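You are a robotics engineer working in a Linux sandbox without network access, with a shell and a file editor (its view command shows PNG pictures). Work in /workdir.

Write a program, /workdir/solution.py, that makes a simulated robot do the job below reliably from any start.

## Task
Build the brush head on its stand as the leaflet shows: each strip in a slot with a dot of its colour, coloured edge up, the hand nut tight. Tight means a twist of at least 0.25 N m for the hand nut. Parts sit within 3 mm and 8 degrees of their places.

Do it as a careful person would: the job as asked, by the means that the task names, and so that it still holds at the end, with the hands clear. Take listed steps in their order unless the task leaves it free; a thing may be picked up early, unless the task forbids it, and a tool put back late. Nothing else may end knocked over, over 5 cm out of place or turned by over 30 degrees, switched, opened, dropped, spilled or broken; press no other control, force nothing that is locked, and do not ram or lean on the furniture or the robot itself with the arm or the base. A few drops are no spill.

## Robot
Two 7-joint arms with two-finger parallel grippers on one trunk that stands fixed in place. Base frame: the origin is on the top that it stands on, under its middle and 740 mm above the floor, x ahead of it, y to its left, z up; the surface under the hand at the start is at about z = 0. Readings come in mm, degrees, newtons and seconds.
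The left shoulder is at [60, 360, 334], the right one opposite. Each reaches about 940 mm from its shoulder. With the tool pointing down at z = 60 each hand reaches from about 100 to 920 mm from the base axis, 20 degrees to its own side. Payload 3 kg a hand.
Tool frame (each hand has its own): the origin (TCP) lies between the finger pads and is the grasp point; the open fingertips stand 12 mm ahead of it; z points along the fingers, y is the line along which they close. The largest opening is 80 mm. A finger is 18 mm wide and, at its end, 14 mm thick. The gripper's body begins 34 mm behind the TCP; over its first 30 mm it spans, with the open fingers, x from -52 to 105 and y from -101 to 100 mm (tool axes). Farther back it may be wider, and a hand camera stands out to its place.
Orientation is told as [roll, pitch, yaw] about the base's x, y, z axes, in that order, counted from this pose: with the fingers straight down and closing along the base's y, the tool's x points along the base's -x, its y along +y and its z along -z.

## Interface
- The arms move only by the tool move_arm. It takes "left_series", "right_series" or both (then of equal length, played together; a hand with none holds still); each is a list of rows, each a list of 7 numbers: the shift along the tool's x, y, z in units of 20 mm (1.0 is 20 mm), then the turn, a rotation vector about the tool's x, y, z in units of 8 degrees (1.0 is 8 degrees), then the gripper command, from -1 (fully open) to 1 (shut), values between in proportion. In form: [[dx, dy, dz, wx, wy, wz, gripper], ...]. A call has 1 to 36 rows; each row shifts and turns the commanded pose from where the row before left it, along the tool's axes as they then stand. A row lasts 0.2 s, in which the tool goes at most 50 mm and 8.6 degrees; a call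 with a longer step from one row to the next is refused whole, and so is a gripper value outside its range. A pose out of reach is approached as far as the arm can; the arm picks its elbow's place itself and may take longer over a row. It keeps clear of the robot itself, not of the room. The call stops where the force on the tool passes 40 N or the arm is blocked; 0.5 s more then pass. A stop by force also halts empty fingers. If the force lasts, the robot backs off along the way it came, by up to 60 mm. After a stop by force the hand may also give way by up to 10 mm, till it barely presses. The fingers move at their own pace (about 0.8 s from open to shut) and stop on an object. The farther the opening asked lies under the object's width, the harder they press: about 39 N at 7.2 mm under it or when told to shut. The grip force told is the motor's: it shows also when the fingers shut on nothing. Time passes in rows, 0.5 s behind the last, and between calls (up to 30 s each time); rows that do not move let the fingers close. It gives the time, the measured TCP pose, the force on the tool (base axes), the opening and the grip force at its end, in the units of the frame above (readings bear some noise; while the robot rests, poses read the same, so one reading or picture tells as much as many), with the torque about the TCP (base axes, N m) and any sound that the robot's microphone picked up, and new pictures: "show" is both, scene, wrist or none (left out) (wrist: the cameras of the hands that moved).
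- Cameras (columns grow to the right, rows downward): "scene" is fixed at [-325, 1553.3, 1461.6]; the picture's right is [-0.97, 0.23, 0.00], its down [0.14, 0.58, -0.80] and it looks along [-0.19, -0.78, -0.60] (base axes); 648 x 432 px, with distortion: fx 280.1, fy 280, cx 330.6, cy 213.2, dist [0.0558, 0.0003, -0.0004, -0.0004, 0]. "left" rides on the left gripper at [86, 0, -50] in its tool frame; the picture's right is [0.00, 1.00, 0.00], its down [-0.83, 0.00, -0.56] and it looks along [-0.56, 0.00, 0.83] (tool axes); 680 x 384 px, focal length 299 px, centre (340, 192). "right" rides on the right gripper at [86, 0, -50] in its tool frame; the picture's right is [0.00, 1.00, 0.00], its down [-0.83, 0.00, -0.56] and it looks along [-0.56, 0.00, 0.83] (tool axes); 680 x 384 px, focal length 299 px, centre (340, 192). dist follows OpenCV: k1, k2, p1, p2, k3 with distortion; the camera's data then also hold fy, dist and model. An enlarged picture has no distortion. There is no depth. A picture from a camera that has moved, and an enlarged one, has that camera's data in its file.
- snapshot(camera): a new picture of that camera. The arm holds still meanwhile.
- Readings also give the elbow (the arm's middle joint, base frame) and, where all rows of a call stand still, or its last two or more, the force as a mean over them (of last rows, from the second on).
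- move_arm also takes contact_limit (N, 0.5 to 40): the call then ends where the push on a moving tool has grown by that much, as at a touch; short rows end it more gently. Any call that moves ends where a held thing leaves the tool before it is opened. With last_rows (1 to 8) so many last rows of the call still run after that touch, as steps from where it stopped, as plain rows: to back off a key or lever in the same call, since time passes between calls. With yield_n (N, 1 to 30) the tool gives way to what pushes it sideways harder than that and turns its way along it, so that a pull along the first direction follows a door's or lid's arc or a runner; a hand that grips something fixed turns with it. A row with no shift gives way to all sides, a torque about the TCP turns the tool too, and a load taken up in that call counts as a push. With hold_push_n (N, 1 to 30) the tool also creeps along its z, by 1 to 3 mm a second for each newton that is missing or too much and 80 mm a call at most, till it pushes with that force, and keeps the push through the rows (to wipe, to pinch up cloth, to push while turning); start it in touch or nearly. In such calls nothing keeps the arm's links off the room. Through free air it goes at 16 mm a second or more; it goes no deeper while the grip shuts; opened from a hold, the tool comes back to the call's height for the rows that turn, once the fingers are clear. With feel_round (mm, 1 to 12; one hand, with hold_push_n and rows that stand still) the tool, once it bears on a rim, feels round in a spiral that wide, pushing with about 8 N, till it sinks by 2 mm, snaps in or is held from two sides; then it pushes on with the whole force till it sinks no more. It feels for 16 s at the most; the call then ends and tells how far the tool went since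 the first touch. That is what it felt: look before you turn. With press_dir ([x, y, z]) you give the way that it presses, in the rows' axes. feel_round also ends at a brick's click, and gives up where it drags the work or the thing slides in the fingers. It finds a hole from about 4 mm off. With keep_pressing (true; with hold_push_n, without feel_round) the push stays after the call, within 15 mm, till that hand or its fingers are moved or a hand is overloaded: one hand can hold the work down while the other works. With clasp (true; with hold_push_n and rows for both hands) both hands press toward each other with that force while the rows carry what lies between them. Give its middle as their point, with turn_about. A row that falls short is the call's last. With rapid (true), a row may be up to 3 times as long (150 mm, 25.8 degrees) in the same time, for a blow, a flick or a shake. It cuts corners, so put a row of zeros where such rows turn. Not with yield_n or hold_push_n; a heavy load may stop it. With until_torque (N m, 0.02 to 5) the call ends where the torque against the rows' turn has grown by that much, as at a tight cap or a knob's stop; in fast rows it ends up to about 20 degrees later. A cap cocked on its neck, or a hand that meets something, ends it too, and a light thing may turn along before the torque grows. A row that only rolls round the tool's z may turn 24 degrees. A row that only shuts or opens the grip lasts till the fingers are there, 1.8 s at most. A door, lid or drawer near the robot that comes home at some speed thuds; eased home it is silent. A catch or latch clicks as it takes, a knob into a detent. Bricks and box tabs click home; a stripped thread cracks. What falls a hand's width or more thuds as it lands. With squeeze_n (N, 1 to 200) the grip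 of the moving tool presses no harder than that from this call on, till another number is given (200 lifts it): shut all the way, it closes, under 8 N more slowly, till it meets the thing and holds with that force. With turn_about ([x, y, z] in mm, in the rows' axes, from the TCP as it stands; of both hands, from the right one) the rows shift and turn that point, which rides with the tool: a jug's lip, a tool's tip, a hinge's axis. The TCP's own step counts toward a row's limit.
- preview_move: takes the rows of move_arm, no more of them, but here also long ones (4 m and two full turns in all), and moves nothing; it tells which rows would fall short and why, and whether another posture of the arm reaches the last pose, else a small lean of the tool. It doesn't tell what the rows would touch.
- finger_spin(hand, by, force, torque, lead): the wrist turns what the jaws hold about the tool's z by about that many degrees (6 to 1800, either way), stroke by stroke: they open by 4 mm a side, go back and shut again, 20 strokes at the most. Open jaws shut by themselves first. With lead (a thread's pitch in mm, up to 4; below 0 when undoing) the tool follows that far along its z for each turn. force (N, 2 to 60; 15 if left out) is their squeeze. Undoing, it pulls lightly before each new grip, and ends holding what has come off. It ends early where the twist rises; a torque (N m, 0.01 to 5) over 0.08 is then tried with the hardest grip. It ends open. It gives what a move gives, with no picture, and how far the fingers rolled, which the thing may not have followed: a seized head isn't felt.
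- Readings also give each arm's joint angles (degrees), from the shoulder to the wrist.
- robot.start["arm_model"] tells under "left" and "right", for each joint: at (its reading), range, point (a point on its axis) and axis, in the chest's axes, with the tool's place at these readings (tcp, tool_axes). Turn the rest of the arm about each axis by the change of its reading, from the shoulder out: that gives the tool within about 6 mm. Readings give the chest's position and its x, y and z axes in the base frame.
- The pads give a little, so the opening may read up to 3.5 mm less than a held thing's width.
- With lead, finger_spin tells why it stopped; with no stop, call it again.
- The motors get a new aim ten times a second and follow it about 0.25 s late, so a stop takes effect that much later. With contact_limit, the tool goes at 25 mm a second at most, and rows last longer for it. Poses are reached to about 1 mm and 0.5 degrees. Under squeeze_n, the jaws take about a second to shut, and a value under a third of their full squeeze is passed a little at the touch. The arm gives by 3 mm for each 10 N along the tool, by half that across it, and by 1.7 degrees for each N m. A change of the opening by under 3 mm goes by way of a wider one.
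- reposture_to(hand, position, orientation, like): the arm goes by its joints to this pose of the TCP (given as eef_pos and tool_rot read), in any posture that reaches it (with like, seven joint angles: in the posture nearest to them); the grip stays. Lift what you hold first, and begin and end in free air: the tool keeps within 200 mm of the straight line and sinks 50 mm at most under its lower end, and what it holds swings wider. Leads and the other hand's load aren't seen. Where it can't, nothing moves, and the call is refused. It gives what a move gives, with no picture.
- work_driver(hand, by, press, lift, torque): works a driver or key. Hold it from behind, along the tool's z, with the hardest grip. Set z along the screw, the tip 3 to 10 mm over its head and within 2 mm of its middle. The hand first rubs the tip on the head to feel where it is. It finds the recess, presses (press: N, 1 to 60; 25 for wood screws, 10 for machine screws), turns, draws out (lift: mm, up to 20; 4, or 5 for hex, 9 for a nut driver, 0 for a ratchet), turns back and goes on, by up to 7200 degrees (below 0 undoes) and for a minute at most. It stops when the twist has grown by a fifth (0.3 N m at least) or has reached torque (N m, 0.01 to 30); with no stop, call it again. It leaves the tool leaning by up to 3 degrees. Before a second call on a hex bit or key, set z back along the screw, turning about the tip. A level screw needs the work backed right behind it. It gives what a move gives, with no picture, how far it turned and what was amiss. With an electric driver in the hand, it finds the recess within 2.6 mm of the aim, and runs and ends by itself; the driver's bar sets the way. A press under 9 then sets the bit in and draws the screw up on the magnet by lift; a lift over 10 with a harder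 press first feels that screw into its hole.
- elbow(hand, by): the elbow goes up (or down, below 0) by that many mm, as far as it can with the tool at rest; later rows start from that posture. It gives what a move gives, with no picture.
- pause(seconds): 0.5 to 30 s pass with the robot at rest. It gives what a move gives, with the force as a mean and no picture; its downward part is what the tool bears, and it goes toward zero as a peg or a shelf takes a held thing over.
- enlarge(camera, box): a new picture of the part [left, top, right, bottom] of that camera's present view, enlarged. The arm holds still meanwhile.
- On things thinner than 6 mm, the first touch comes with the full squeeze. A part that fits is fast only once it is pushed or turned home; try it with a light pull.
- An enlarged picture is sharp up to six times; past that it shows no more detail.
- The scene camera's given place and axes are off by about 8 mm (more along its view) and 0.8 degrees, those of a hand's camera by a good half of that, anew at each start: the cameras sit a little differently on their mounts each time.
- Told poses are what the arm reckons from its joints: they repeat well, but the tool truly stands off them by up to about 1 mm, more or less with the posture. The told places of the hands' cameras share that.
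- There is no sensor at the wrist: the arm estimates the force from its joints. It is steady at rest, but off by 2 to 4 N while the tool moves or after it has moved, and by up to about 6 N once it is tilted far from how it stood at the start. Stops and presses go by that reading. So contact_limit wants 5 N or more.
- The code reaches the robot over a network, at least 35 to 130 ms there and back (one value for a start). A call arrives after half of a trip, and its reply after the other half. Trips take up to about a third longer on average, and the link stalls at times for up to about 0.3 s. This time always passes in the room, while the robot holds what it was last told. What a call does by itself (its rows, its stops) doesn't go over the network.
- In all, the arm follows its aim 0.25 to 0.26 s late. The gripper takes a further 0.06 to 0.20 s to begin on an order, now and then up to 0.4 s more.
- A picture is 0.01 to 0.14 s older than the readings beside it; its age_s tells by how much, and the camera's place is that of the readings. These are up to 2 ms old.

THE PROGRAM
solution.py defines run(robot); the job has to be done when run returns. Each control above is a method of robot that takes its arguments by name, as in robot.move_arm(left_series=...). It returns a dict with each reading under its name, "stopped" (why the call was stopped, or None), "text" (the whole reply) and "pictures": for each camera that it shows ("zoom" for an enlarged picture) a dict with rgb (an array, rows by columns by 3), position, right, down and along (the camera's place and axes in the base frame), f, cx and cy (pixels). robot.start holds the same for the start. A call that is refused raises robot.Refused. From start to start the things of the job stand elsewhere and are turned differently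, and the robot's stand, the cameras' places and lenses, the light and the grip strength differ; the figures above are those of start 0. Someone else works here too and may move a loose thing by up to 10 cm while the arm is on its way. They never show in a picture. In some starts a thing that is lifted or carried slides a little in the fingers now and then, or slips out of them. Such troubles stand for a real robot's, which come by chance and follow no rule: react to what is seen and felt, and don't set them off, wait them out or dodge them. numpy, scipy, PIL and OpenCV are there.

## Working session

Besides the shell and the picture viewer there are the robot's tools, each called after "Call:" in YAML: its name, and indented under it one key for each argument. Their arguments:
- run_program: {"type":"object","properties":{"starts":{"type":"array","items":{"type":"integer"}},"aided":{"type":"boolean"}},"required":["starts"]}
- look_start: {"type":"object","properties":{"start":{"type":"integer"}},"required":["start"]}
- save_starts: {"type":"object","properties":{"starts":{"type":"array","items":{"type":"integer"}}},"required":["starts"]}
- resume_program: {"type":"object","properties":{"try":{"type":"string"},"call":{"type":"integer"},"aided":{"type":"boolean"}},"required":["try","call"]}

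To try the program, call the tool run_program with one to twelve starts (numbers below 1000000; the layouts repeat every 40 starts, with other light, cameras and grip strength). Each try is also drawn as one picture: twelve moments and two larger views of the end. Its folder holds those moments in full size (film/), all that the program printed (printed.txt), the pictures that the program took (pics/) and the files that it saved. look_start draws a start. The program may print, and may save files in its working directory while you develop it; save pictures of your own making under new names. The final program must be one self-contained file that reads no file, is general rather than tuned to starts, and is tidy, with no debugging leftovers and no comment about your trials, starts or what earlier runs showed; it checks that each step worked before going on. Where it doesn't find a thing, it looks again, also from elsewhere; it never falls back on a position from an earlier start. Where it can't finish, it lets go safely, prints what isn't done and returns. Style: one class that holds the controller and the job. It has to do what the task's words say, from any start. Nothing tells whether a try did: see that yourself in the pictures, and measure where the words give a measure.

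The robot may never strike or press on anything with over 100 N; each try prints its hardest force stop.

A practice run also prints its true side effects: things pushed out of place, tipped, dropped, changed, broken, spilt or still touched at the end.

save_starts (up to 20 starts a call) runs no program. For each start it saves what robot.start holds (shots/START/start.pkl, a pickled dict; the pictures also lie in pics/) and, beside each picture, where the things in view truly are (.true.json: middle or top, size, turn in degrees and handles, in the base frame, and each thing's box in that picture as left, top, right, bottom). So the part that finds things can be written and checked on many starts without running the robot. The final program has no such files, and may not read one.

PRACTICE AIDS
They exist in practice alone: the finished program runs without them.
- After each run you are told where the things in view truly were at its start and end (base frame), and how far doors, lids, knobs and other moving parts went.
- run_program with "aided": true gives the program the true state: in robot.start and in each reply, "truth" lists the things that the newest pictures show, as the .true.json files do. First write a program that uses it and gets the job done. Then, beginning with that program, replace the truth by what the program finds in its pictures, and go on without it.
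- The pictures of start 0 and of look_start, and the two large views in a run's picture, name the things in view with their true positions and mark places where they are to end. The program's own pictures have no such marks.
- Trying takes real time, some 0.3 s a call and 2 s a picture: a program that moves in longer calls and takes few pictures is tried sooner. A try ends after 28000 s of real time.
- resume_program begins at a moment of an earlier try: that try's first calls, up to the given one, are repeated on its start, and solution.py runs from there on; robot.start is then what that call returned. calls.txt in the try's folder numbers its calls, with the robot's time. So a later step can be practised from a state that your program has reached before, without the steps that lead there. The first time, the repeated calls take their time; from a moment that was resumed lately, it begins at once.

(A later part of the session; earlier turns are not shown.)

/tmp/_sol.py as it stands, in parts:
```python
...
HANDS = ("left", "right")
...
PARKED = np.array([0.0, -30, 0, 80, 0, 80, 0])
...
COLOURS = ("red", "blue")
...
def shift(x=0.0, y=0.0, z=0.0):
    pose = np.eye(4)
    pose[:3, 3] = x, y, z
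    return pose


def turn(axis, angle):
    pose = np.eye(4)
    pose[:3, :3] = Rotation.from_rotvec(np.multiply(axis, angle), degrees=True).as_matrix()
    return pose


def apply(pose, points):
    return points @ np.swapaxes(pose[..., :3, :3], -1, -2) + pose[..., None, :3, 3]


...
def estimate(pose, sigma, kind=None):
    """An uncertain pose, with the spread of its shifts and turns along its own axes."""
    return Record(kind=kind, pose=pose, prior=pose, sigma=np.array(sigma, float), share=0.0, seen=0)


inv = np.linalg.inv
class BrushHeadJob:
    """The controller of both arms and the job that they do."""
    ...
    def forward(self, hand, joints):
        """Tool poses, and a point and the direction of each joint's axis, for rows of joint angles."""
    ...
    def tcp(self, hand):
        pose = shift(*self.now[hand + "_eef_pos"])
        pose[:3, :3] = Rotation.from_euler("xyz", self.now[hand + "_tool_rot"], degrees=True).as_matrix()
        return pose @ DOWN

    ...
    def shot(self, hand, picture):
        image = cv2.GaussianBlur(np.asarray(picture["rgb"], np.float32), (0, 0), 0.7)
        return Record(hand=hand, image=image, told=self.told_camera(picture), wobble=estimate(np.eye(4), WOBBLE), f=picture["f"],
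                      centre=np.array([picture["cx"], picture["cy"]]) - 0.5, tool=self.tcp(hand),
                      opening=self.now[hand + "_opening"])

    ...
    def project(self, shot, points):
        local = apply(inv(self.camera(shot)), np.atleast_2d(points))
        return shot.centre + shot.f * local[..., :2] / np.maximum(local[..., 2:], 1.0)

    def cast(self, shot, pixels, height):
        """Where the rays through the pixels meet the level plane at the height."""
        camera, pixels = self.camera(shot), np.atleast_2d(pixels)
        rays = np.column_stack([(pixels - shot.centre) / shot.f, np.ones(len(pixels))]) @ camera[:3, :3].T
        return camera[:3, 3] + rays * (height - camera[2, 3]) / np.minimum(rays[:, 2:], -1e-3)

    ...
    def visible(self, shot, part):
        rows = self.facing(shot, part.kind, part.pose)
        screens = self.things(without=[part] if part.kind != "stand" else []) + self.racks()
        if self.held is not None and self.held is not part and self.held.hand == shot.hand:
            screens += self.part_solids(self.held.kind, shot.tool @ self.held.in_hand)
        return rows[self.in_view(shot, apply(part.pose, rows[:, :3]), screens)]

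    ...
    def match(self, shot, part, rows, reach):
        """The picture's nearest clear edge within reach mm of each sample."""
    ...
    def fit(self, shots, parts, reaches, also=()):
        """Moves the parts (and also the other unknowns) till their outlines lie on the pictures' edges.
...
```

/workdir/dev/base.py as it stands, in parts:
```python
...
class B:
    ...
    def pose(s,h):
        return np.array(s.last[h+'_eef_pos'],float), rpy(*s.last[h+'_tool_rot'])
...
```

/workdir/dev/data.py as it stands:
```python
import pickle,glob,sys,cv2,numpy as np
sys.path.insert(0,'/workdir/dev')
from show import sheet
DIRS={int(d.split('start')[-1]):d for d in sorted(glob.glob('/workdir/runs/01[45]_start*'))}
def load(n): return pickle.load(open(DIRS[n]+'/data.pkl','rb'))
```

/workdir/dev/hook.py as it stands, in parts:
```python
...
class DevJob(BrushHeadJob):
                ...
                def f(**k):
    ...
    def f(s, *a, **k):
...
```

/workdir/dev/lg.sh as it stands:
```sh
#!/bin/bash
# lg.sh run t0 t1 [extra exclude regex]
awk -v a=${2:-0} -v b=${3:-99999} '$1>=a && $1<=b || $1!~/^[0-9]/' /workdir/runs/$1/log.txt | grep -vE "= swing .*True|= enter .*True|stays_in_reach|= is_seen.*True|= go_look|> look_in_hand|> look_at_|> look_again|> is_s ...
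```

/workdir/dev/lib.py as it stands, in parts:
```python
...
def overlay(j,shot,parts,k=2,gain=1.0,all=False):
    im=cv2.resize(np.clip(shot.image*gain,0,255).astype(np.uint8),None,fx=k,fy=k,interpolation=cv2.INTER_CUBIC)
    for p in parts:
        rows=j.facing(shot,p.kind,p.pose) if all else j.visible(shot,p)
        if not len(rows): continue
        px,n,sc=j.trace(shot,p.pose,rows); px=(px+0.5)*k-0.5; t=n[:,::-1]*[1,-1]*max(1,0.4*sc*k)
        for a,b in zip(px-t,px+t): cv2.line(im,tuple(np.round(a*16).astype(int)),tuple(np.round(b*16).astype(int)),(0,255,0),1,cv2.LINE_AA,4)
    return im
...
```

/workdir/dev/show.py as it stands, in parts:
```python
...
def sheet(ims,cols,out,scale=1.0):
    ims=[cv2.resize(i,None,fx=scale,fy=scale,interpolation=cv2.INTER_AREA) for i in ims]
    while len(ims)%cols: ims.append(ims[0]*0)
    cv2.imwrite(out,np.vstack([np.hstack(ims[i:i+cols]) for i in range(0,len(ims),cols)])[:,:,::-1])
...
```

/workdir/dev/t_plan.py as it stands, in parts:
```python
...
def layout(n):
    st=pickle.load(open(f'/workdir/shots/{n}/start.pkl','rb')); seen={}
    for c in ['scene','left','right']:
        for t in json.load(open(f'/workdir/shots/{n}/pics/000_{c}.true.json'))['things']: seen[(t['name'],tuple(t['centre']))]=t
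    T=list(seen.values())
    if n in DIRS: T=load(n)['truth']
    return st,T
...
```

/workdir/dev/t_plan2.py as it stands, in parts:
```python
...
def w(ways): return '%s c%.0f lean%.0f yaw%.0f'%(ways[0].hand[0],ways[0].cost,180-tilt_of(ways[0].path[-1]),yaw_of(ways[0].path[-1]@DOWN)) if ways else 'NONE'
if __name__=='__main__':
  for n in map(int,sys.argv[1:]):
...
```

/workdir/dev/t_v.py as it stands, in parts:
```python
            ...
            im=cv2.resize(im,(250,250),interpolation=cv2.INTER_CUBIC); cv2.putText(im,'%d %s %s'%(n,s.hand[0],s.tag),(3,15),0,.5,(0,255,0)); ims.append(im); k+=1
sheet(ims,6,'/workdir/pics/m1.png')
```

```bash
cd /workdir; dev/lg.sh 016_start14 275 320 | head -40; echo; dev/lg.sh 016_start5 615 640 | tail -14; echo; dev/lg.sh 016_start16 165 260 | head -30
```

```text
 275.9 218 < lower_onto -> False
 277.6 221 fit [53] <hub [365.6 94.5 92 ] t0 y180 s0.97/212> d [-0.3 -0.3 -0.1 0 -0.1 -0.1] err [0.6 -0.5 1 ] t0
 277.6 221 < look_at_hub -> True
 277.6 222 fit [54] <red [348.9 96.5 210.5] t0 y180 s0.98/42> d [0.2 -0 0.1 0.3 -0.1 0 ] err [-1.1 -0.5 -0.5] t1
 277.6 222 < look_in_hand -> True [-0.9 -0.4 -22.5 -0.5 0.3 -0.1]
 277.6 222 > lower_onto [318.8 94.6 91.7] [0 0]
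 280.3 225 ! move_arm stopped in row 8 (right hand): the force on the tool changed by as much as was asked; the commanded pose now lies on the row's line, as far along as the tool got [] [31
 282.6 225 = move right [318.1 94.4 155.2] 1.60 -> False ([318.1, 94.6, 161.8], [0.5, -1.4, 0.9])
 284.3 226 < lower_onto -> False
 286.1 229 fit [55] <hub [365.8 94.5 92.2] t0 y180 s0.98/211> d [-0.3 -0 0.2 0 -0 -0 ] err [0.8 -0.5 1.2] t0
 286.1 229 < look_at_hub -> True
 286.1 230 fit [56] <red [349.2 96.4 209.9] t1 y-180 s0.94/46> d [-0.5 0.1 -0.3 0.1 0.3 0.1] err [-0.8 0.4 -0.1] t1
 286.1 230 < look_in_hand -> True [-1.4 -0.3 -22.7 -0.4 0.6 0.1]
 286.1 230 > lower_onto [319 94.6 91.8] [0.9 0 ]
 288.9 233 ! move_arm stopped in row 7 (right hand): the force on the tool changed by as much as was asked; the commanded pose now lies on the row's line, as far along as the tool got [] [31
 290.9 233 = move right [318.9 94.5 155.6] 1.60 -> False ([318.9, 94.3, 163.3], [-0.2, -0.7, 0.8])
 292.6 234 < lower_onto -> False
 294.3 237 fit [57] <hub [365.8 94.5 92.1] t0 y180 s0.98/209> d [0 0 -0 -0 -0 -0.] err [0.8 -0.5 1.1] t0
 294.3 237 < look_at_hub -> True
 294.3 238 fit [58] <red [348.8 95.9 209.8] t1 y-180 s0.97/44> d [0.1 -0 0.1 0.1 -0.3 -0.1] err [-1.2 -0.1 -0.2] t1
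 294.3 238 < look_in_hand -> True [-1.3 -0.3 -22.7 -0.3 0.3 -0 ]
 294.3 238 > lower_onto [319 94.6 91.8] [-0.9 0 ]
 299.6 241 = move right [317 94.4 155.5] 1.60 -> True ([316.8, 94.1, 155.0], [-0.4, 0.0, 0.2])
 302.6 242 = move right [317 94.4 114.5] 3.50 -> True ([316.5, 94.1, 113.9], [-1.5, -0.4, 0.1])
 302.6 242 < lower_onto -> True
 302.6 242 > leave_on_stand <way right c5 [316.8 94.1 113.9] lean1 yaw-180> [319 94.6 91.8]
 307.4 247 fit [59] <red [317.4 94.1 89.1] t1 y180 s1.00/42> d [1.6 0.5 -2.8 -0.4 0.9 0.1] err [-1.6 0.1 -0.9] t1
 307.4 247 < is_seated -> False
 307.4 247 > withdraw
 311.1 248 < withdraw -> None

 615.5 516 < lower_onto -> False
 617.1 519 fit [103] <hub [365.3 44.4 91.1] t0 y180 s0.96/194> d [0.1 -0 0.1 0 0 0 ] err [0.3 -0.6 0.1] t0
 617.1 519 < look_at_hub -> True
 617.1 520 fit [104] <blue [353.7 57.9 210.5] t1 y135 s0.82/40> d [-0.1 -0.3 0.8 -0 -0.7 -0 ] err [-1.3 0.9 0.5] t1
 617.1 520 < look_in_hand -> True [-2.7 0.1 -21.1 -0.4 -0.5 -0 ]
 617.1 520 > lower_onto [332.4 77.7 90.6] [-0.9 0 ]
 622.1 523 = move left [330 80.6 152.7] 1.60 -> True ([329.9, 80.7, 152.5], [-1.6, 1.7, 1.1])
 625.1 524 = move left [330 80.6 111.7] 3.50 -> True ([329.3, 80.0, 111.6], [-1.7, 1.3, 1.1])
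 625.1 524 < lower_onto -> True
 625.1 524 > leave_on_stand <way left c5 [330.8 80 112.2] lean1 yaw135> [332.4 77.7 90.6]
 629.9 529 fit [105] <blue [330.9 78 88 ] t1 y135 s1.00/42> d [1.3 0.9 -2.6 -0.9 0.7 0.4] err [-1.1 1 -2 ] t1
 629.9 529 < is_seated -> False
 629.9 529 > withdraw
 634.9 530 < withdraw -> None

 169.0 139 > pick <ring [240.3 -205.2 15.1] t34 y-110 s0.96/90> <way left c7 [240.2 -208.5 22.6] lean4 yaw-91>
 172.1 143 fit [24] <ring [240.3 -205.2 14.6] t35 y-112 s0.98/91> d [0.2 0.1 -0.4 -0.3 -0.1 -1.1] err [0.3 -1.2 -0.4] t35
 172.1 143 < look_again -> True
 175.7 145 = move left [240.3 -208.5 22.1] 4 -> True ([239.8, -209.0, 21.1], [-0.5, -0.6, -0.5])
 181.0 150 < pick -> True
 181.0 151 fit [25] <ring [240.2 -204.2 210.1] t36 y-112 s0.99/38> d [-1.4 -0.5 1 -0.2 1 0.2] err [0.2 -0.2 1.1] t36
 181.0 151 < look_in_hand -> True [-4.1 -0.1 -5.1 -4.5 31 -16.5]
 181.0 151 > set_down
 190.0 155 = move left [257.3 -143.7 40.4] 10 -> True ([257.2, -144.0, 40.5], [1.1, -0.3, -0.8])
 191.4 156 = move left [257.3 -143.7 30.4] 2.50 -> True ([257.5, -144.3, 30.9], [1.0, -0.6, -1.3])
 195.5 159 > examine ring [258.8 -146.4 23.2]
 201.2 162 fit [26] <ring [259.4 -148.4 22 ] t4 y-0 s0.93/64> d [-0.5 0.7 1.5 3.1 3.2 -0.3] err [0.4 -0.4 2 ] t0
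 201.2 162 fit [26] <ring [259.6 -148.5 15 ] t7 y-121 s0.69/66> d [0.2 -0.4 3 -5.2 -10 -1.6] err [0.6 -0.5 -5 ] t0
 201.2 162 fit [26] <ring [259.7 -149 15.7] t4 y-178 s0.66/64> d [1 0.7 3.8 3.7 -13 2.7] err [0.7 -1 -4.3] t0
 201.2 162 fit [26] <ring [259.2 -148.2 12.8] t7 y-57 s0.26/64> d [0.6 -0.4 0.9 -1.6 -8.1 3.3] err [0.2 -0.2 -7.2] t0
 201.2 162 fit [26] <ring [258 -149.3 15.9] t16 y1 s0.56/85> d [-0.6 -0.4 3.7 -6.5 -0.6 1.1] err [-1 -1.3 -4.1] t0
 201.2 162 fit [26] <ring [259.7 -148.8 20.1] t0 y10 s0.94/64> d [0.4 -0.4 0.1 0 -0 10.6] err [0.7 -0.8 0.1] t0
 201.2 162 < examine -> <ring [259.7 -148.8 20.1] t0 y10 s0.94/64>
 201.2 162 < set_down -> None
 201.2 162 < shift_part -> None
 201.2 162 = plan_fetch <ring [438 331.7 20.1] t0 y-3 s0.98/64> -> [6: <way right c1 [438 331.7 27.1] lean0 yaw-123>]
 201.2 162 = plan_fetch <ring [259.7 -148.8 20.1] t0 y10 s0.94/64> -> [6: <way left c0 [259.7 -148.8 27.1] lean0 yaw-95>]
 201.2 162 = plan_fetch <ring [438 331.7 20.1] t0 y-3 s0.98/64> -> [6: <way right c1 [438 331.7 27.1] lean0 yaw-123>]
 210.4 165 > pick <ring [438 331.7 20.1] t0 y-3 s0.98/64> <way right c1 [438 331.7 27.1] lean0 yaw-123>
 213.8 169 fit [27] <ring [438.3 332.1 20.9] t1 y-4 s1.00/89> d [0.3 0.3 0.9 0.5 -0.6 -1.8] err [0.3 0.1 0.9] t0
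 213.8 169 fit [27] <ring [438.1 331.8 20.5] t0 y-2 s0.99/89> d [0.1 0.3 0.5 0 -0 2.1] err [0.1 -0.2 0.5] t0
 213.8 169 < look_again -> True
 217.5 171 = move right [438.1 331.8 27.5] 4 -> True ([438.7, 332.1, 27.6], [-1.9, -3.2, 0.7])
 222.6 176 < pick -> True
 222.6 176 > mount_held
```

```bash
cd /workdir; dev/lg.sh 016_start16 235 290 "fit " | head -24; echo; W=260 dev/lg.sh 016_start0 280 332 "plan_fetch|plan_mount" | head -40
```

```text
 236.6 187 = move right [365.1 94.2 127 ] 3.50 -> True ([365.3, 94.6, 127.9], [0.4, 0.0, 0.6])
 236.6 187 < lower_onto -> True
 236.6 187 > leave_on_stand <way right c9 [365.9 94.8 127.1] lean1 yaw91> [365.4 94.1 49.5]
 241.2 192 < is_seated -> True
 241.2 192 < leave_on_stand -> True
 241.2 192 < mount_held -> True
 241.2 192 < do_step -> None
 241.2 192 > do_step flange
 241.2 192 = plan_fetch <flange [237.1 371.6 15.9] t0 y1 s1.00/64> -> [6: <way right c2 [237.1 371.6 25.5] lean0 yaw151>]
 241.2 192 = plan_fetch <flange [203.3 -47.7 14.7] t22 y-173 s0.99/80> -> [6: <way left c6 [199.8 -47.7 23.6] lean22 yaw-163>]
 241.2 192 = plan_fetch <flange [237.1 371.6 15.9] t0 y1 s1.00/64> -> [6: <way right c2 [237.1 371.6 25.5] lean0 yaw151>]
 241.2 193 REFUSED reposture_to it found no way there; nothing moved
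 243.4 195 REFUSED reposture_to it found no way there; nothing moved
 244.7 197 REFUSED reposture_to it found no way there; nothing moved
 246.1 199 REFUSED reposture_to it found no way there; nothing moved
 246.1 199 = swing right [76.4 44.3 -0 69.7 0 66 -74.3] [237.1 371.6 215 ] -> False
 246.1 199 = enter <way right c2 [237.1 371.6 25.5] lean0 yaw151> -> False
 246.1 200 REFUSED reposture_to it found no way there; nothing moved
 247.5 202 REFUSED reposture_to it found no way there; nothing moved
 248.5 204 REFUSED reposture_to it found no way there; nothing moved
 249.8 206 REFUSED reposture_to it found no way there; nothing moved
 249.8 206 = swing right [76.4 44.3 -0 69.7 0 66 -89.3] [237.1 371.6 215 ] -> False
 249.8 206 = enter <way right c2 [237.1 371.6 25.5] lean0 yaw166> -> False
 249.8 207 REFUSED reposture_to it found no way there; nothing moved

 280.1 221 fit [46] <hub [365 94.9 91.7] t0 y-90 s0.97/203> d [0.3 -1.2 0.7 0 0.1 -0.1] err [0 -0.1 0.7] t0
 280.1 221 < look_at_hub -> True
 280.1 222 fit [47] <red [383 95.1 207.6] t2 y-0 s0.71/36> d [0.8 0 -2.1 0.3 1.8 -0.1] err [2 0.1 4.6] t1
 280.1 222 fit [47] <red [382.5 95.3 203.6] t1 y0 s0.90/27> d [-0.6 0.2 1.3 -0 -1.2 0.1] err [1.5 0.3 0.6] t1
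 280.1 222 fit [47] <red [382.9 96.2 194.7] t6 y2 s0.78/26> d [-3.8 1.1 -4.5 0.3 10 1.9] err [1.9 1.2 -8.3] t1
 280.1 222 fit [47] <red [382.6 96.6 203.7] t12 y3 s0.85/27> d [4.2 1.4 0.2 0.6 -3.8 2.8] err [1.6 1.6 0.7] t1
 280.1 222 fit [47] <red [382.3 92 210.5] t20 y-7 s0.53/30> d [5.9 -3.2 6.6 1.6 -11.8 -6.3] err [1.3 -3 7.5] t1
 280.1 222 < look_in_hand -> True [-0.9 0 -28.6 0.1 -1 0.2]
 280.1 222 > lower_onto [411.8 94.9 91.3] [0 0]
 285.2 225 = move right [413.2 94.9 160.9] 1.60 -> True ([413.1, 94.6, 160.2], [-0.7, -0.8, -0.3])
 288.1 226 = move right [413.2 94.9 119.9] 3.50 -> True ([413.3, 94.7, 119.5], [-1.4, -1.0, 0.9])
 288.1 226 < lower_onto -> True
 288.1 226 > leave_on_stand <way right c5 [414.1 95.5 113.1] lean0 yaw-0> [411.8 94.9 91.3]
 292.9 231 fit [48] <red [412.6 94.7 89.2] t0 y0 s1.00/42> d [0.8 -0.2 -2.1 0.1 0.3 0.1] err [1.6 -0.3 -0.8] t1
 292.9 231 < is_seated -> True
 292.9 231 < leave_on_stand -> True
 292.9 231 < mount_held -> True
 292.9 231 < do_step -> None
 292.9 231 > do_step red
 300.1 233 > pick <red [362.6 255.1 36.9] t1 y-90 s0.89/738> <way right c12 [362.2 253.7 58.9] lean1 yaw-90>
 303.1 237 fit [49] <red [361.8 254.2 36.8] t0 y-90 s0.98/66> d [0.8 -0.8 -0.1 -1 -0.2 -0.2] err [-0.2 -0.8 -0.2] t0
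 303.1 237 < look_again -> True
 306.7 239 = move right [361.8 252.9 58.8] 4 -> True ([362.2, 253.2, 59.3], [1.1, -0.7, -0.8])
 311.0 244 < pick -> True
 311.0 244 > mount_held
 311.0 245 fit [50] <red [361.3 254.1 193.8] t0 y-90 s0.94/46> d [0 -0.4 -0.3 -0.5 0.4 0.2] err [0.3 -0.9 -0.2] t0
 311.0 245 < look_in_hand -> True [-1.2 -0.4 -22.7 -0.5 0.6 -0.1]
 311.0 246 ! reposture_to stopped (right hand): the held thing left the tool; the commanded pose is now the measured one ['heard: thud'] [356.7, 145.0, 232.0] [-1.1, -0.2, 0.9] 0.0
 316.4 250 = holds -> False (69.4, 0.0)
 316.4 250 < mount_held -> False
 323.2 253 > pick <red [406.7 255.1 36.9] t1 y-90 s0.87/841> <way left c7 [406.3 253.7 58.9] lean1 yaw-90>
 326.5 257 fit [51] <red [407.7 253.7 36 ] t1 y-87 s0.36/64> d [1.4 1 -0.8 -0.1 -0.4 2.5] err [-1.3 -1.3 -1 ] t10
 326.5 257 = is_seen <shot 51> <red [407.7 253.7 36 ] t1 y-87 s0.36/64> -> False
 326.5 257 fit [51] <red [430.2 263.9 29.9] t76 y-89 s0.48/69> d [4.9 -8.2 -3.4 6 -3.1 5.8] err [-19.8 8.9 -7.1] t0
 326.5 257 fit [51] <red [420.7 258.7 16.5] t91 y90 s0.68/46> d [3.4 7.3 -1.3 0.6 1.8 4.7] err [11.7 3.7 -20.5] t10
 326.5 257 fit [51] <red [382.6 265.2 33.8] t108 y-92 s0.50/48> d [2.5 -4.3 1.7 -2.1 -2.7 3.7] err [-26.4 10.2 -3.2] t10
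 326.5 257 fit [51] <red [425.9 258.3 16.6] t89 y-89 s0.59/44> d [-2.2 7.9 -0.1 -0.8 -1.3 -1 ] err [16.9 3.3 -20.4] t10
 326.5 257 fit [51] <red [382.4 266.1 34.1] t69 y89 s0.53/73> d [-2.4 -3.5 -1.5 -1.4 2.3 -2.1] err [-26.6 11.1 -2.9] t10
 326.5 257 = is_seen <shot 51> <red [420.7 258.7 16.5] t91 y90 s0.68/46> -> False
 326.5 257 < look_again -> False
```

View /workdir/runs/016_start0/film.png

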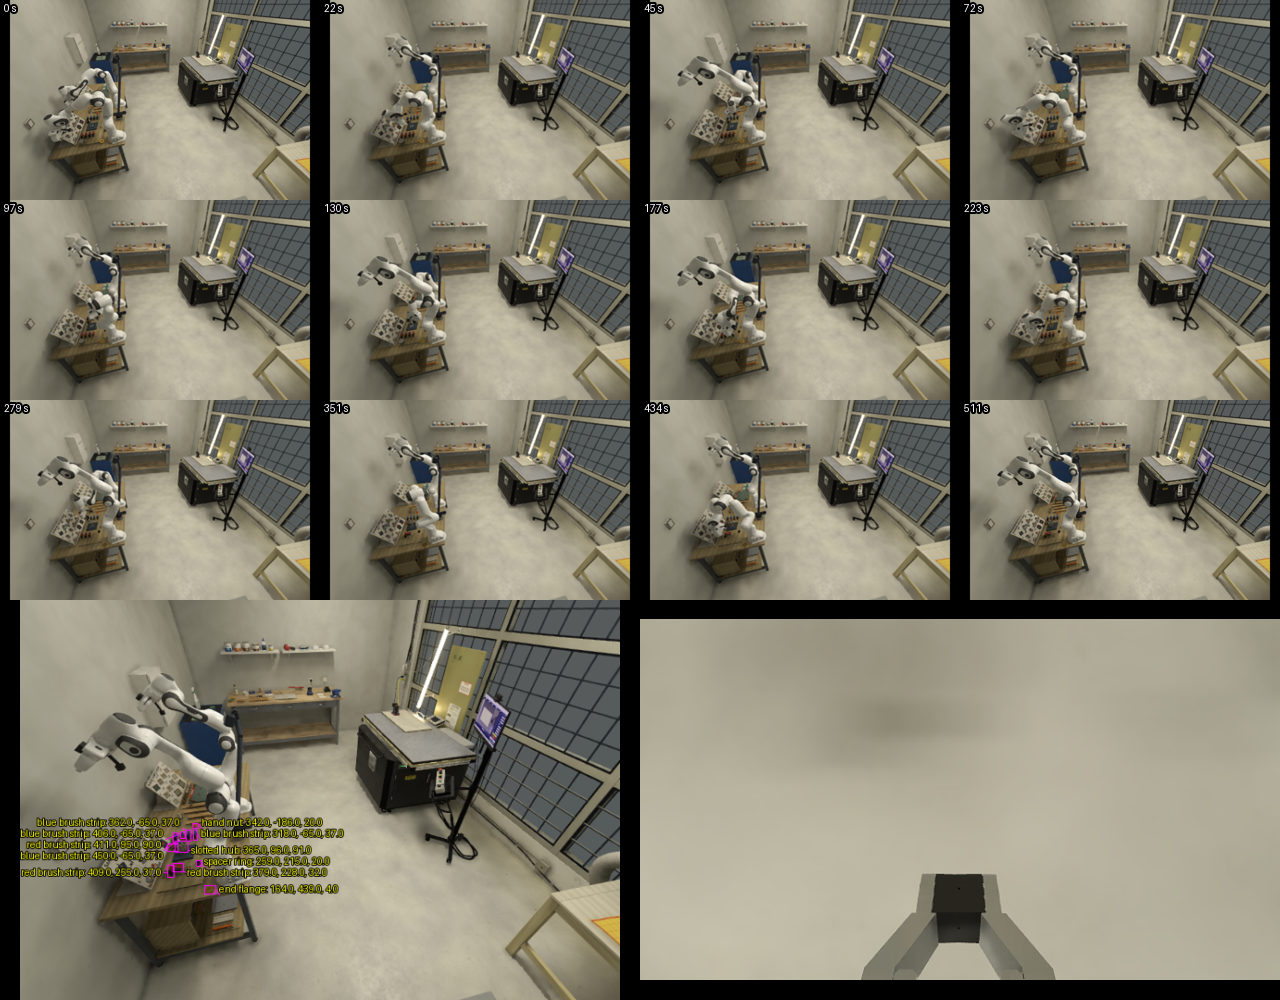

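```bash
cd /workdir; cat > dev/rep.py <<'EOF'
from lib import *
def replay(run,n):
    D='/workdir/runs/'+run
    j=BrushHeadJob(Record(start=pickle.load(open(D+'/start.pkl','rb'))))
    d=pickle.load(open(D+'/s%03d.pkl'%n,'rb')); st=d.pop('state')
    for k,v in st.items(): setattr(j,k,v)
    s=Record(**d); s.raw=d['image']; s.image=cv2.GaussianBlur(d['image'].astype(np.float32),(0,0),0.7)
    for h in HANDS: j.aim[h]=j.tcp(h); j.jaw[h]=j.now[h+'_opening']
    return j,s
def fits(run,n):
    return [Record(kind=k,pose=p,share=sh) for ns,k,p,sh in pickle.load(open('/workdir/runs/'+run+'/fits.pkl','rb')) if n in ns]
def view(items,out='/workdir/pics/m1.png',cols=2,k=1,scale=1.0,gain=1.2):
    ims=[]
    for it in items:
        run,n=it[:2]; j,s=replay(run,n); F=fits(run,n); mode=it[2] if len(it)>2 else 'b'
        F=[] if mode=='n' or not F else [max(F,key=lambda f:f.share)] if mode=='b' else F[-1:]
        if F: j.loose=[p for p in j.loose if p.kind!=F[0].kind or np.linalg.norm(p.pose[:3,3]-F[0].pose[:3,3])>10]; j.built=[p for p in j.built if p.kind!=F[0].kind or np.linalg.norm(p.pose[:3,3]-F[0].pose[:3,3])>10]
        if F and j.held is not None and j.held.kind==F[0].kind: j.held=None
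        im=overlay(j,s,F,k,gain); cv2.putText(im,'%s %d'%(run[4:],n),(5,20),0,0.6,(0,255,255),2); ims.append(im)
    sheet(ims,cols,out,scale)
if __name__=='__main__':
    items=[];run=None
    for a in sys.argv[1:]:
        if '_' in a: run=a
        elif a[-1] in 'nl': items.append((run,int(a[:-1]),a[-1]))
        else: items.append((run,int(a)))
    view(items,cols=2 if len(items)<=6 else 3,scale=1 if len(items)<=6 else 0.7)
EOF
cd dev; python3 rep.py 016_start14 57 58 59 016_start0 51n 61 53
```

```text
(no output)
```

View /workdir/pics/m1.png

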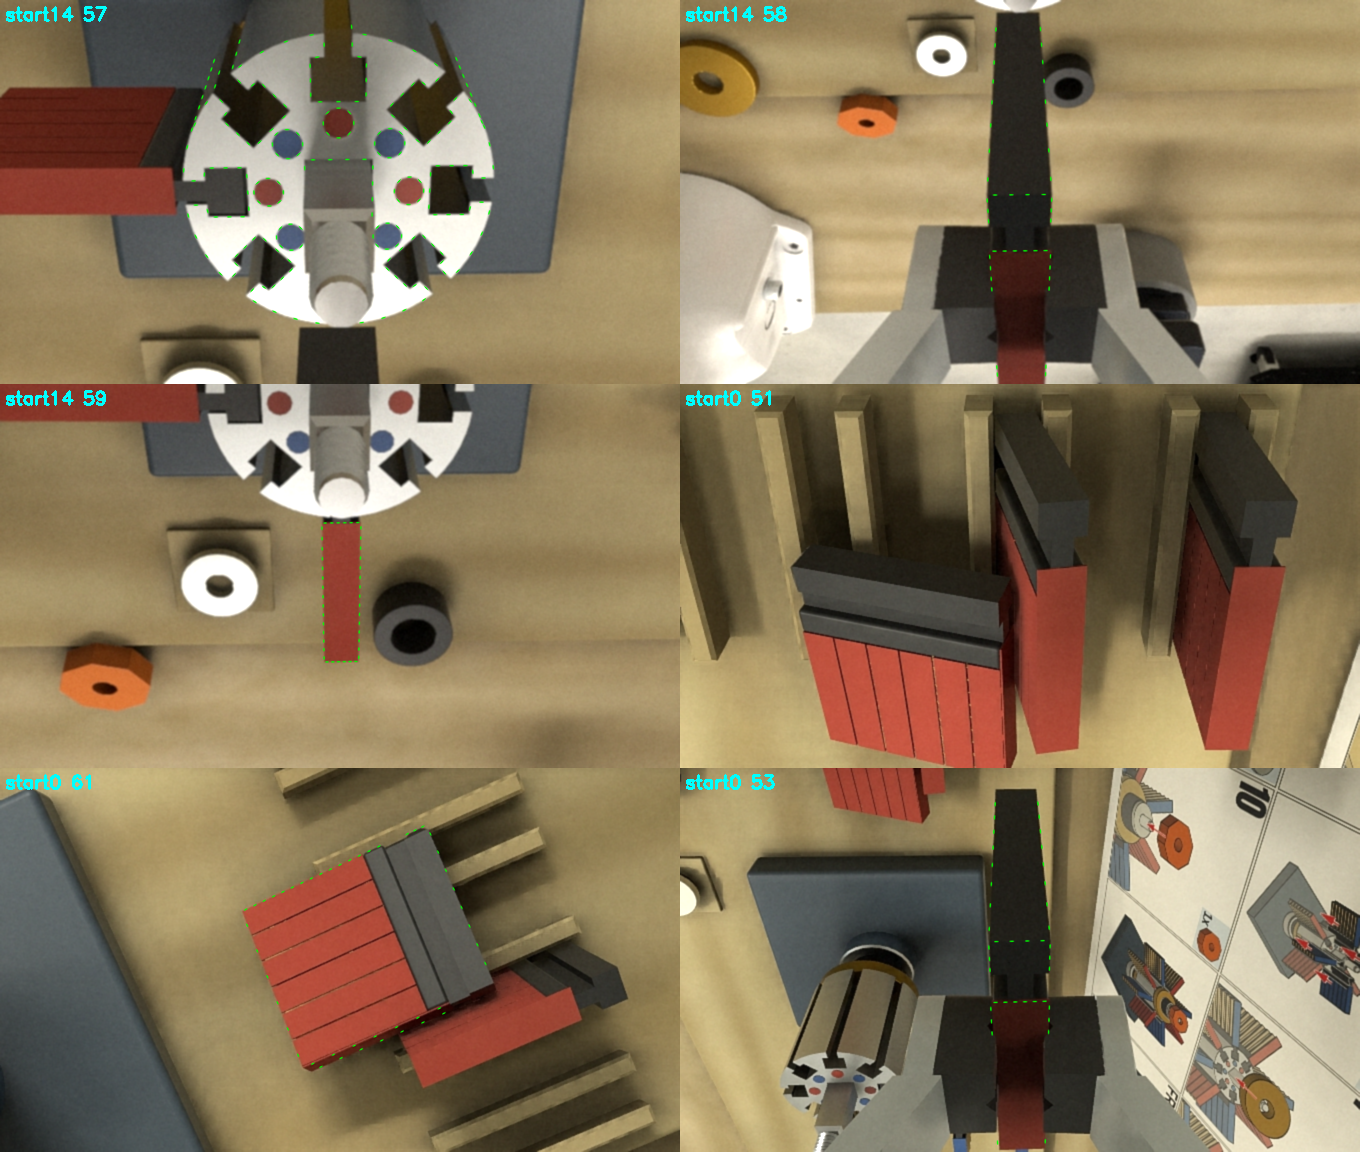

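```bash
cd /workdir/dev; cat t_res2.py | head -40; python3 - <<'EOF'
from rep import *
ims=[]
for run,n,box in (('016_start0',51,(90,0,430,384)),('016_start0',61,(230,20,640,340)),('016_start0',63,None),('016_start0',55,None)):
    j,s=replay(run,n); im=np.clip(s.raw.astype(float)*1.7,0,255).astype(np.uint8)
    if box is None: box=(150,0,530,384)
    im=im[box[1]:box[3],box[0]:box[2]]; k=min(700/im.shape[1],640/im.shape[0]); im=cv2.resize(im,None,fx=k,fy=k,interpolation=cv2.INTER_CUBIC)
    o=np.zeros((640,700,3),np.uint8); o[:im.shape[0],:im.shape[1]]=im[:640,:700]; ims.append(o)
sheet(ims,2,'/workdir/pics/m1.png')
EOF
```

```text
from t_rec import *
from t_res import collect,report,outward,defaultdict
P=pickle.load(open('/tmp/parts.pkl','rb')); G=defaultdict(list); Zs=defaultdict(list)
for n in sorted(DIRS):
    d,j,shots=cached(n)
    for i,s in enumerate(shots):
        if (n,i) not in P or P[n,i].share<0.8: continue
        kind,c=s.tag; t=[t for t in d['truth'] if t['centre']==c][0]; p=P[n,i]
        Zs[kind].append(p.pose[2,3]-c[2])
        pose=p.pose.copy(); pose[:3,3]=j.cast(s,j.project(s,pose[:3,3]),c[2])[0]
        if t['tilt']==0: pose=shift(*pose[:3,3])@turn(Z,yaw_of(pose)); q=estimate(pose,(3,3,.01,.01,.01,5),kind)
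        else: q=estimate(pose,(.3,.3,.3,1,1,5),kind)
        j.fit([s],[q],(1,0.7))
        def key(p,r):
            if kind!='hub': return (kind,round(r[2]) if abs(r[5])<.5 else -99,round(abs(outward(r)@r[:3]),1))
            rr=np.hypot(r[0],r[1]); 
            if abs(r[5])>.5: return (kind,-99,round(rr))
            loc=apply(turn(Z,-45*np.round(np.degrees(np.arctan2(r[1],r[0]))/45)),r[None,:3])[0]
            return (kind,round(r[2]),round(loc[0],1) if rr<28.5 else 29,round(abs(loc[1]),1) if rr<28.5 else 0)
        collect(j,[s],[q],G,key,lambda r:[outward(r),Z] if kind!='hub' else [outward(r)],0.8)
report(G)
for k,v in Zs.items(): print(k,np.median(v),np.std(v))
```

View /workdir/pics/m1.png

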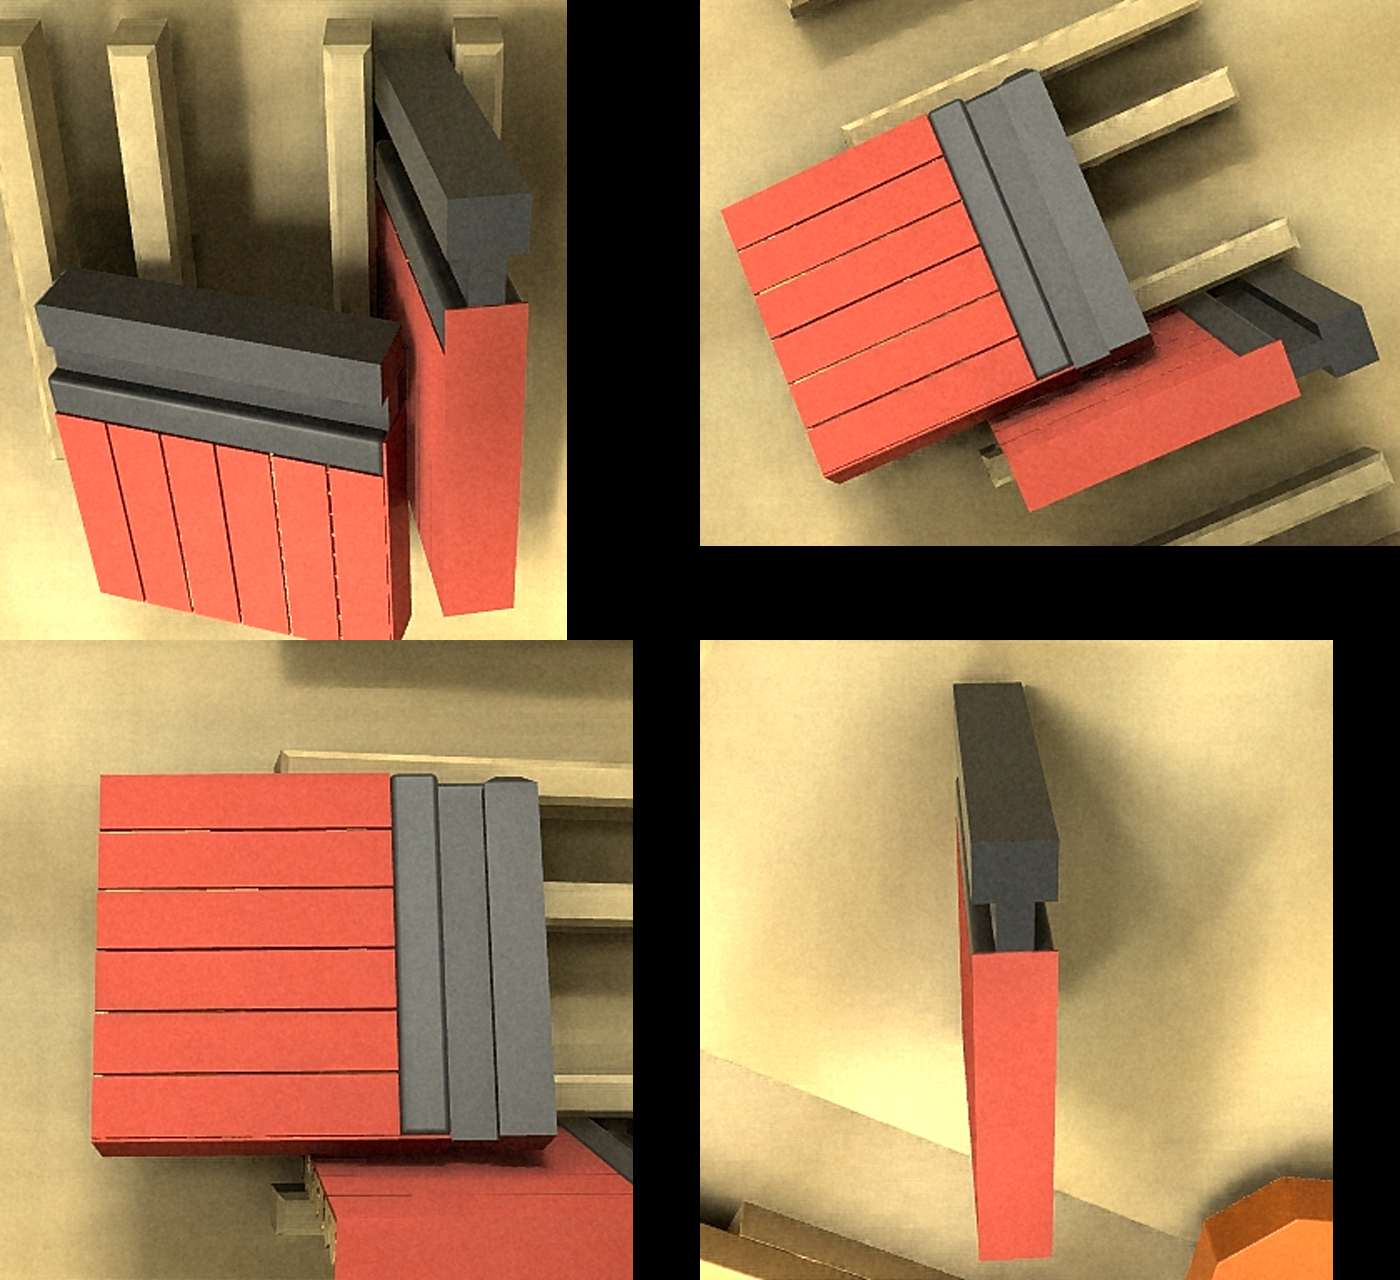

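```bash
cd /workdir/dev; cat t_res.py | head -30; cat > t_strip.py <<'EOF'
from rep import *
from scipy.optimize import least_squares
import re
def model(j,p):
    hx,hy,ht,hb,hi,cx,cy,tail,bx,by,bot=p
    E=j.edges; R=[]; T=24.5
    def add(name,a,b,n1,n2,sp=3): R.append((name,E(np.array(a,float),np.array(b,float),n1,n2,sp)))
    for s in (1,-1):
        add('cap side',(cx,s*cy,T),(tail,s*cy,T),Z,s*Y)
        add('head top side',(hx,s*hy,ht),(hi,s*hy,ht),Z,s*Y,2.5)
        add('head vert',(hx,s*hy,ht),(hx,s*hy,hb),-X,s*Y,4)
        add('boundary',(bx,s*by,T-1),(bx,s*by,bot),s*Y,s*Y,4)
        add('tail vert',(tail,s*by,T),(tail,s*by,bot),X,s*Y,4)
        add('bottom',(cx,s*by,bot),(tail,s*by,bot),-Z,s*Y,4)
    add('cap head',(cx,cy,T),(cx,-cy,T),Z,Z,1.5); add('cap tail',(tail,cy,T),(tail,-cy,T),Z,X,1.5)
    add('head top end',(hx,hy,ht),(hx,-hy,ht),Z,-X,1.5); add('head foot',(hx,hy,hb),(hx,-hy,hb),-Z,-X,1.5)
    return R
p0=np.array([-29,4.6,24.3,-21.5,-22,-16,4.7,29,-10,4.5,-24.5])
data=[]
for run in sorted(glob.glob('/workdir/runs/016_*')):
    run=run.split('/')[-1]; F=pickle.load(open('/workdir/runs/'+run+'/fits.pkl','rb')); best={}
    for ns,k,p,sh in F:
        if k in COLOURS and sh>0.8 and sh>best.get(ns[0],(0,))[0]: best[ns[0]]=(sh,k,p)
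    for n,(sh,k,p) in best.items():
        j,s=replay(run,n); t=min([t for t in s.truth if KIND.get(t['name'])==k] or [None],key=lambda t:t and np.linalg.norm(p[:3,3]-t['centre']))
        if t is None: continue
        j.loose=[q for q in j.loose if np.linalg.norm(q.pose[:3,3]-p[:3,3])>10]; held=j.held is not None; j.held=None
        data.append((run,n,j,s,k,p,t,held))
print(len(data))
p=p0.copy()
for it in range(4):
    M=[]
    for run,n,j,s,k,pose,t,held in data:
        R=model(j,p); rows=np.vstack([r for _,r in R]); j.outlines[k]=np.column_stack([rows,np.arange(len(rows))])
        zt=t['centre'][2]; zt={37:36.5,90:90.5}.get(zt,zt) if not held else zt
        pr=pose.copy(); pr[:3,3]=j.cast(s,j.project(s,pose[:3,3]),zt-0.45)[0]
        q=estimate(pr,(1,1,0.15 if not held else 0.6,1,1,1),k); j.fit([s],[q],(1.2,0.7))
        rv=j.visible(s,q); m=j.match(s,q,rv,0.8)
        idx=[int(rv[np.argmin(np.linalg.norm(rv[:,:3]-pt,axis=1)),13]) for pt in m.points]
        M.append((j,s,q,m,np.array(idx),held))
    n0=len(rows)
    def pts(pp):
        d=[]; 
        for (_,a),(_,b) in zip(model(j,p),model(j,pp)):
            d.append(b[np.linspace(0,len(b)-1,len(a)).round().astype(int),:3] if len(a)!=len(b) else b[:,:3])
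        return np.vstack(d)
    base=pts(p); J=[(pts(p+1e-3*e)-base)/1e-3 for e in np.eye(len(p))]
    A=np.zeros((len(p),len(p))); b=np.zeros(len(p))
    for jj,s,q,m,idx,held in M:
        f=lambda P,pose=q.pose:((jj.project(s,apply(pose,P))-m.pixels)*m.normals).sum(1)/m.scale
        r=f(base[idx]); w=m.strength/(1+(r/0.3)**2)/0.15**2/max(1,len(r)/25)
        Jp=np.array([(f(base[idx]+1e-2*d[idx])-r)/1e-2 for d in J]).T
        Jq=np.array([(f(base[idx],q.pose@shift(*e[:3]*1e-2)@turn(e[3:],1e-2))-r)/1e-2 for e in np.eye(6)]).T
        Hq=Jq.T@(w[:,None]*Jq)+np.diag(q.sigma**-2.); gq=Jq.T@(w*r)+vec(inv(q.prior)@q.pose)*q.sigma**-2.; C=Jp.T@(w[:,None]*Jq)
        A+=Jp.T@(w[:,None]*Jp)-C@np.linalg.solve(Hq,C.T); b+=Jp.T@(w*r)-C@np.linalg.solve(Hq,gq)
    W=np.ones(len(p))/1.0**2; W[0]=1e4
    p=p-np.linalg.solve(A+np.diag(W),b+W*(p-p0)); print(p,np.mean([q.share for _,_,q,_,_,_ in M]))
print(np.sqrt(np.diag(np.linalg.inv(A+np.diag(W)))))
EOF
python3 t_strip.py
```

```text
from t_cal import *
from collections import defaultdict
def collect(j,shots,parts,G,keyf,dirs,reach=1.0):
    for s in shots:
        for p in parts:
            rows=j.visible(s,p)
            if len(rows)<12: continue
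            m=j.match(s,p,rows,reach); e=j.misfit(m)
            full={tuple(np.round(r[:3],3)):r for r in rows}
            for pt,n,ee,st in zip(m.points,m.normals,e,m.strength):
                r=full[tuple(np.round(pt,3))]
                D=dirs(r); a=j.project(s,apply(p.pose,pt[None]+np.vstack([0*X,*D])))
                G[keyf(p,r)].append([*((a[1:]-a[0])@n)/m.scale,-ee/m.scale,st*min(m.scale,3)**2])
def report(G):
    for k in sorted(G):
        a=np.array(G[k]); 
        if len(a)<60: continue
        A,b,w0=a[:,:-2],a[:,-2],a[:,-1]; x=np.zeros(A.shape[1])
        for _ in range(8):
            w=w0/(1+((A@x-b)/0.4)**2); x=np.linalg.solve(A.T@(w[:,None]*A)+1*np.eye(len(x)),A.T@(w*b))
        print(k,len(a),x,'mad %.2f'%np.median(np.abs(A@x-b)))
def outward(r):
    side=np.cross(r[3:6],Z)
    if abs(r[5])>0.5: return unit(r[:3]*[1,1,0]) if r[12] or 1 else 0
    return side*np.sign(side@r[:3])
if __name__=='__main__':
    G=defaultdict(list)
    for n in sorted(DIRS):
        d,j,shots=cal(n,False); use=[s for s in shots if isinstance(s.tag,str)]
        collect(j,use,[j.stand],G,lambda p,r:('stand',round(r[2]) if abs(r[5])<.5 else -1,round(abs(outward(r)@r[:3]),1)),lambda r:[outward(r),Z])
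83
[-29.     4.62  24.25 -21.9  -22.   -15.97   4.71  29.02  -9.95   4.51 -25.01] 0.87989736
[-29.     4.62  24.24 -22.25 -22.   -15.97   4.71  29.01  -9.94   4.52 -25.1 ] 0.8941818
[-29.     4.62  24.25 -22.56 -22.   -15.96   4.72  29.01  -9.95   4.52 -25.11] 0.8930234
[-29.     4.62  24.26 -23.32 -22.   -15.96   4.72  28.97  -9.96   4.53 -25.08] 0.9018096
[0.01 0.01 0.03 0.16 1.   0.03 0.01 0.04 0.04 0.06 0.06]
```

```bash
cd /workdir/dev; sed -i 's/p0=np.array(\[-29,4.6,24.3,-21.5,-22,-16,4.7,29,-10,4.5,-24.5\])/p0=np.array([-29,4.6,24.3,-24,-22,-16,4.7,29,-10,4.5,-25])/; s/zt={37:36.5,90:90.5}.get(zt,zt) if not held else zt/zt={37:37,90:90.7}.get(zt,zt) if not held else zt+0.25/' t_strip.py; cat >> t_strip.py <<'EOF'
for held in (0,1):
    e=np.array([[*(q.pose[:3,:3].T@(q.pose[:3,3]-d[6]['centre'])),q.share,q.seen] for (_,_,q,_,_,h),d in zip(M,data) if h==held]); print(held,len(e),e.mean(0),e.std(0))
EOF
python3 t_strip.py; cd ..; grep -A1 "> pick <hub" runs/016_start5/log.txt | cut -c1-200;  grep -B3 "> pick <hub" runs/016_start5/log.txt | cut -c1-200; python3 - <<'EOF'
import sys; sys.path.insert(0,'/workdir/dev')
from rep import *
j,s=replay('016_start16',20)
for h,q in (('left',PARKED),('right',np.array([76.4,44.3,0,69.7,0,66,-74.3])),('right',np.array([84.3,30.7,-9.4,94.6,-12.4,52.2,-96.3]))):
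    t,p,a=j.forward(h,q[None]); print(h,t[0,:3,3]); print(p[0].round())
print(j.arm['left'].low,j.arm['left'].high)
EOF
```

```text
83
[-29.     4.6   24.27 -24.5  -22.   -16.     4.7   28.84 -10.01   4.5  -24.99] 0.93205756
[-29.     4.59  24.27 -24.56 -22.   -15.98   4.7   28.82 -10.02   4.5  -24.99] 0.93638545
[-29.     4.59  24.27 -24.56 -22.   -15.98   4.7   28.82 -10.02   4.5  -24.98] 0.93581235
[-29.     4.59  24.27 -24.56 -22.   -15.98   4.7   28.82 -10.02   4.5  -24.99] 0.93587667
[0.01 0.01 0.03 0.15 1.   0.03 0.01 0.04 0.04 0.06 0.06]
0 46 [ 0.55  0.42  0.08  0.96 72.96] [ 0.77  0.77  0.67  0.05 19.12]
1 37 [ 1.26  0.2  -0.11  0.91 57.43] [0.41 0.47 0.35 0.05 2.78]
 175.1  136    > pick <hub [242.9 348.3  34.2] t21 y75 s0.96/251> <way right c9 [244.  353.7  51.4] lean21 yaw129>
 178.0  139     > look_again right <hub [242.9 348.3  34.2] t21 y75 s0.96/251>
--
 214.9  163   > pick <hub [260.1 283.9  37.4] t0 y1 s1.00/216> <way right c0 [260.1 283.9  54.4] lean0 yaw16>
 217.8  166    > look_again right <hub [260.1 283.9  37.4] t0 y1 s1.00/216>
 171.4  134     = swing left [  0. -30.   0.  80.   0.  80.   0.] -> True  (0.0s)
 175.1  135     = swing right [ 62.7  47.5   9.6  65.1  13.3  74.3 -65.7] [270.5 351.9 215. ] -> True  (0.0s)
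 175.1  136    = enter <way right c9 [244.  353.7  51.4] lean21 yaw129> -> True  (0.0s)
 175.1  136    > pick <hub [242.9 348.3  34.2] t21 y75 s0.96/251> <way right c9 [244.  353.7  51.4] lean21 yaw129>
--
 212.0  161    = swing left [  0. -30.   0.  80.   0.  80.   0.] -> True  (0.0s)
 214.9  162    = swing right [72.7 28.5  0.  96.1  0.  55.4 57.2] [260.1 283.9 215. ] -> True  (0.0s)
 214.9  163   = enter <way right c0 [260.1 283.9  54.4] lean0 yaw16> -> True  (0.0s)
 214.9  163   > pick <hub [260.1 283.9  37.4] t0 y1 s1.00/216> <way right c0 [260.1 283.9  54.4] lean0 yaw16>
left [429.77 360.09 893.61]
[[ 60. 360. 334.]
 [ 60. 360. 334.]
 [-98. 360. 608.]
 [-27. 360. 649.]
 [215. 360. 959.]
 [215. 360. 959.]
 [353. 360. 958.]]
right [236.84 371.19 215.13]
[[  60. -360.  334.]
 [  60. -360.  334.]
 [ 112. -145.  560.]
 [ 126.  -88.  503.]
 [ 216.  286.  422.]
 [ 216.  286.  422.]
 [ 237.  371.  315.]]
right [257.81 304.6  215.01]
[[  60. -360.  334.]
 [  60. -360.  334.]
 [  76. -199.  606.]
 [  96. -131.  565.]
 [ 195.  217.  413.]
 [ 195.  217.  413.]
 [ 232.  305.  312.]]
[-164.  -99. -164.    6. -164.  -33. -209.] [164.  99. 164. 174. 164. 179. 119.]
```

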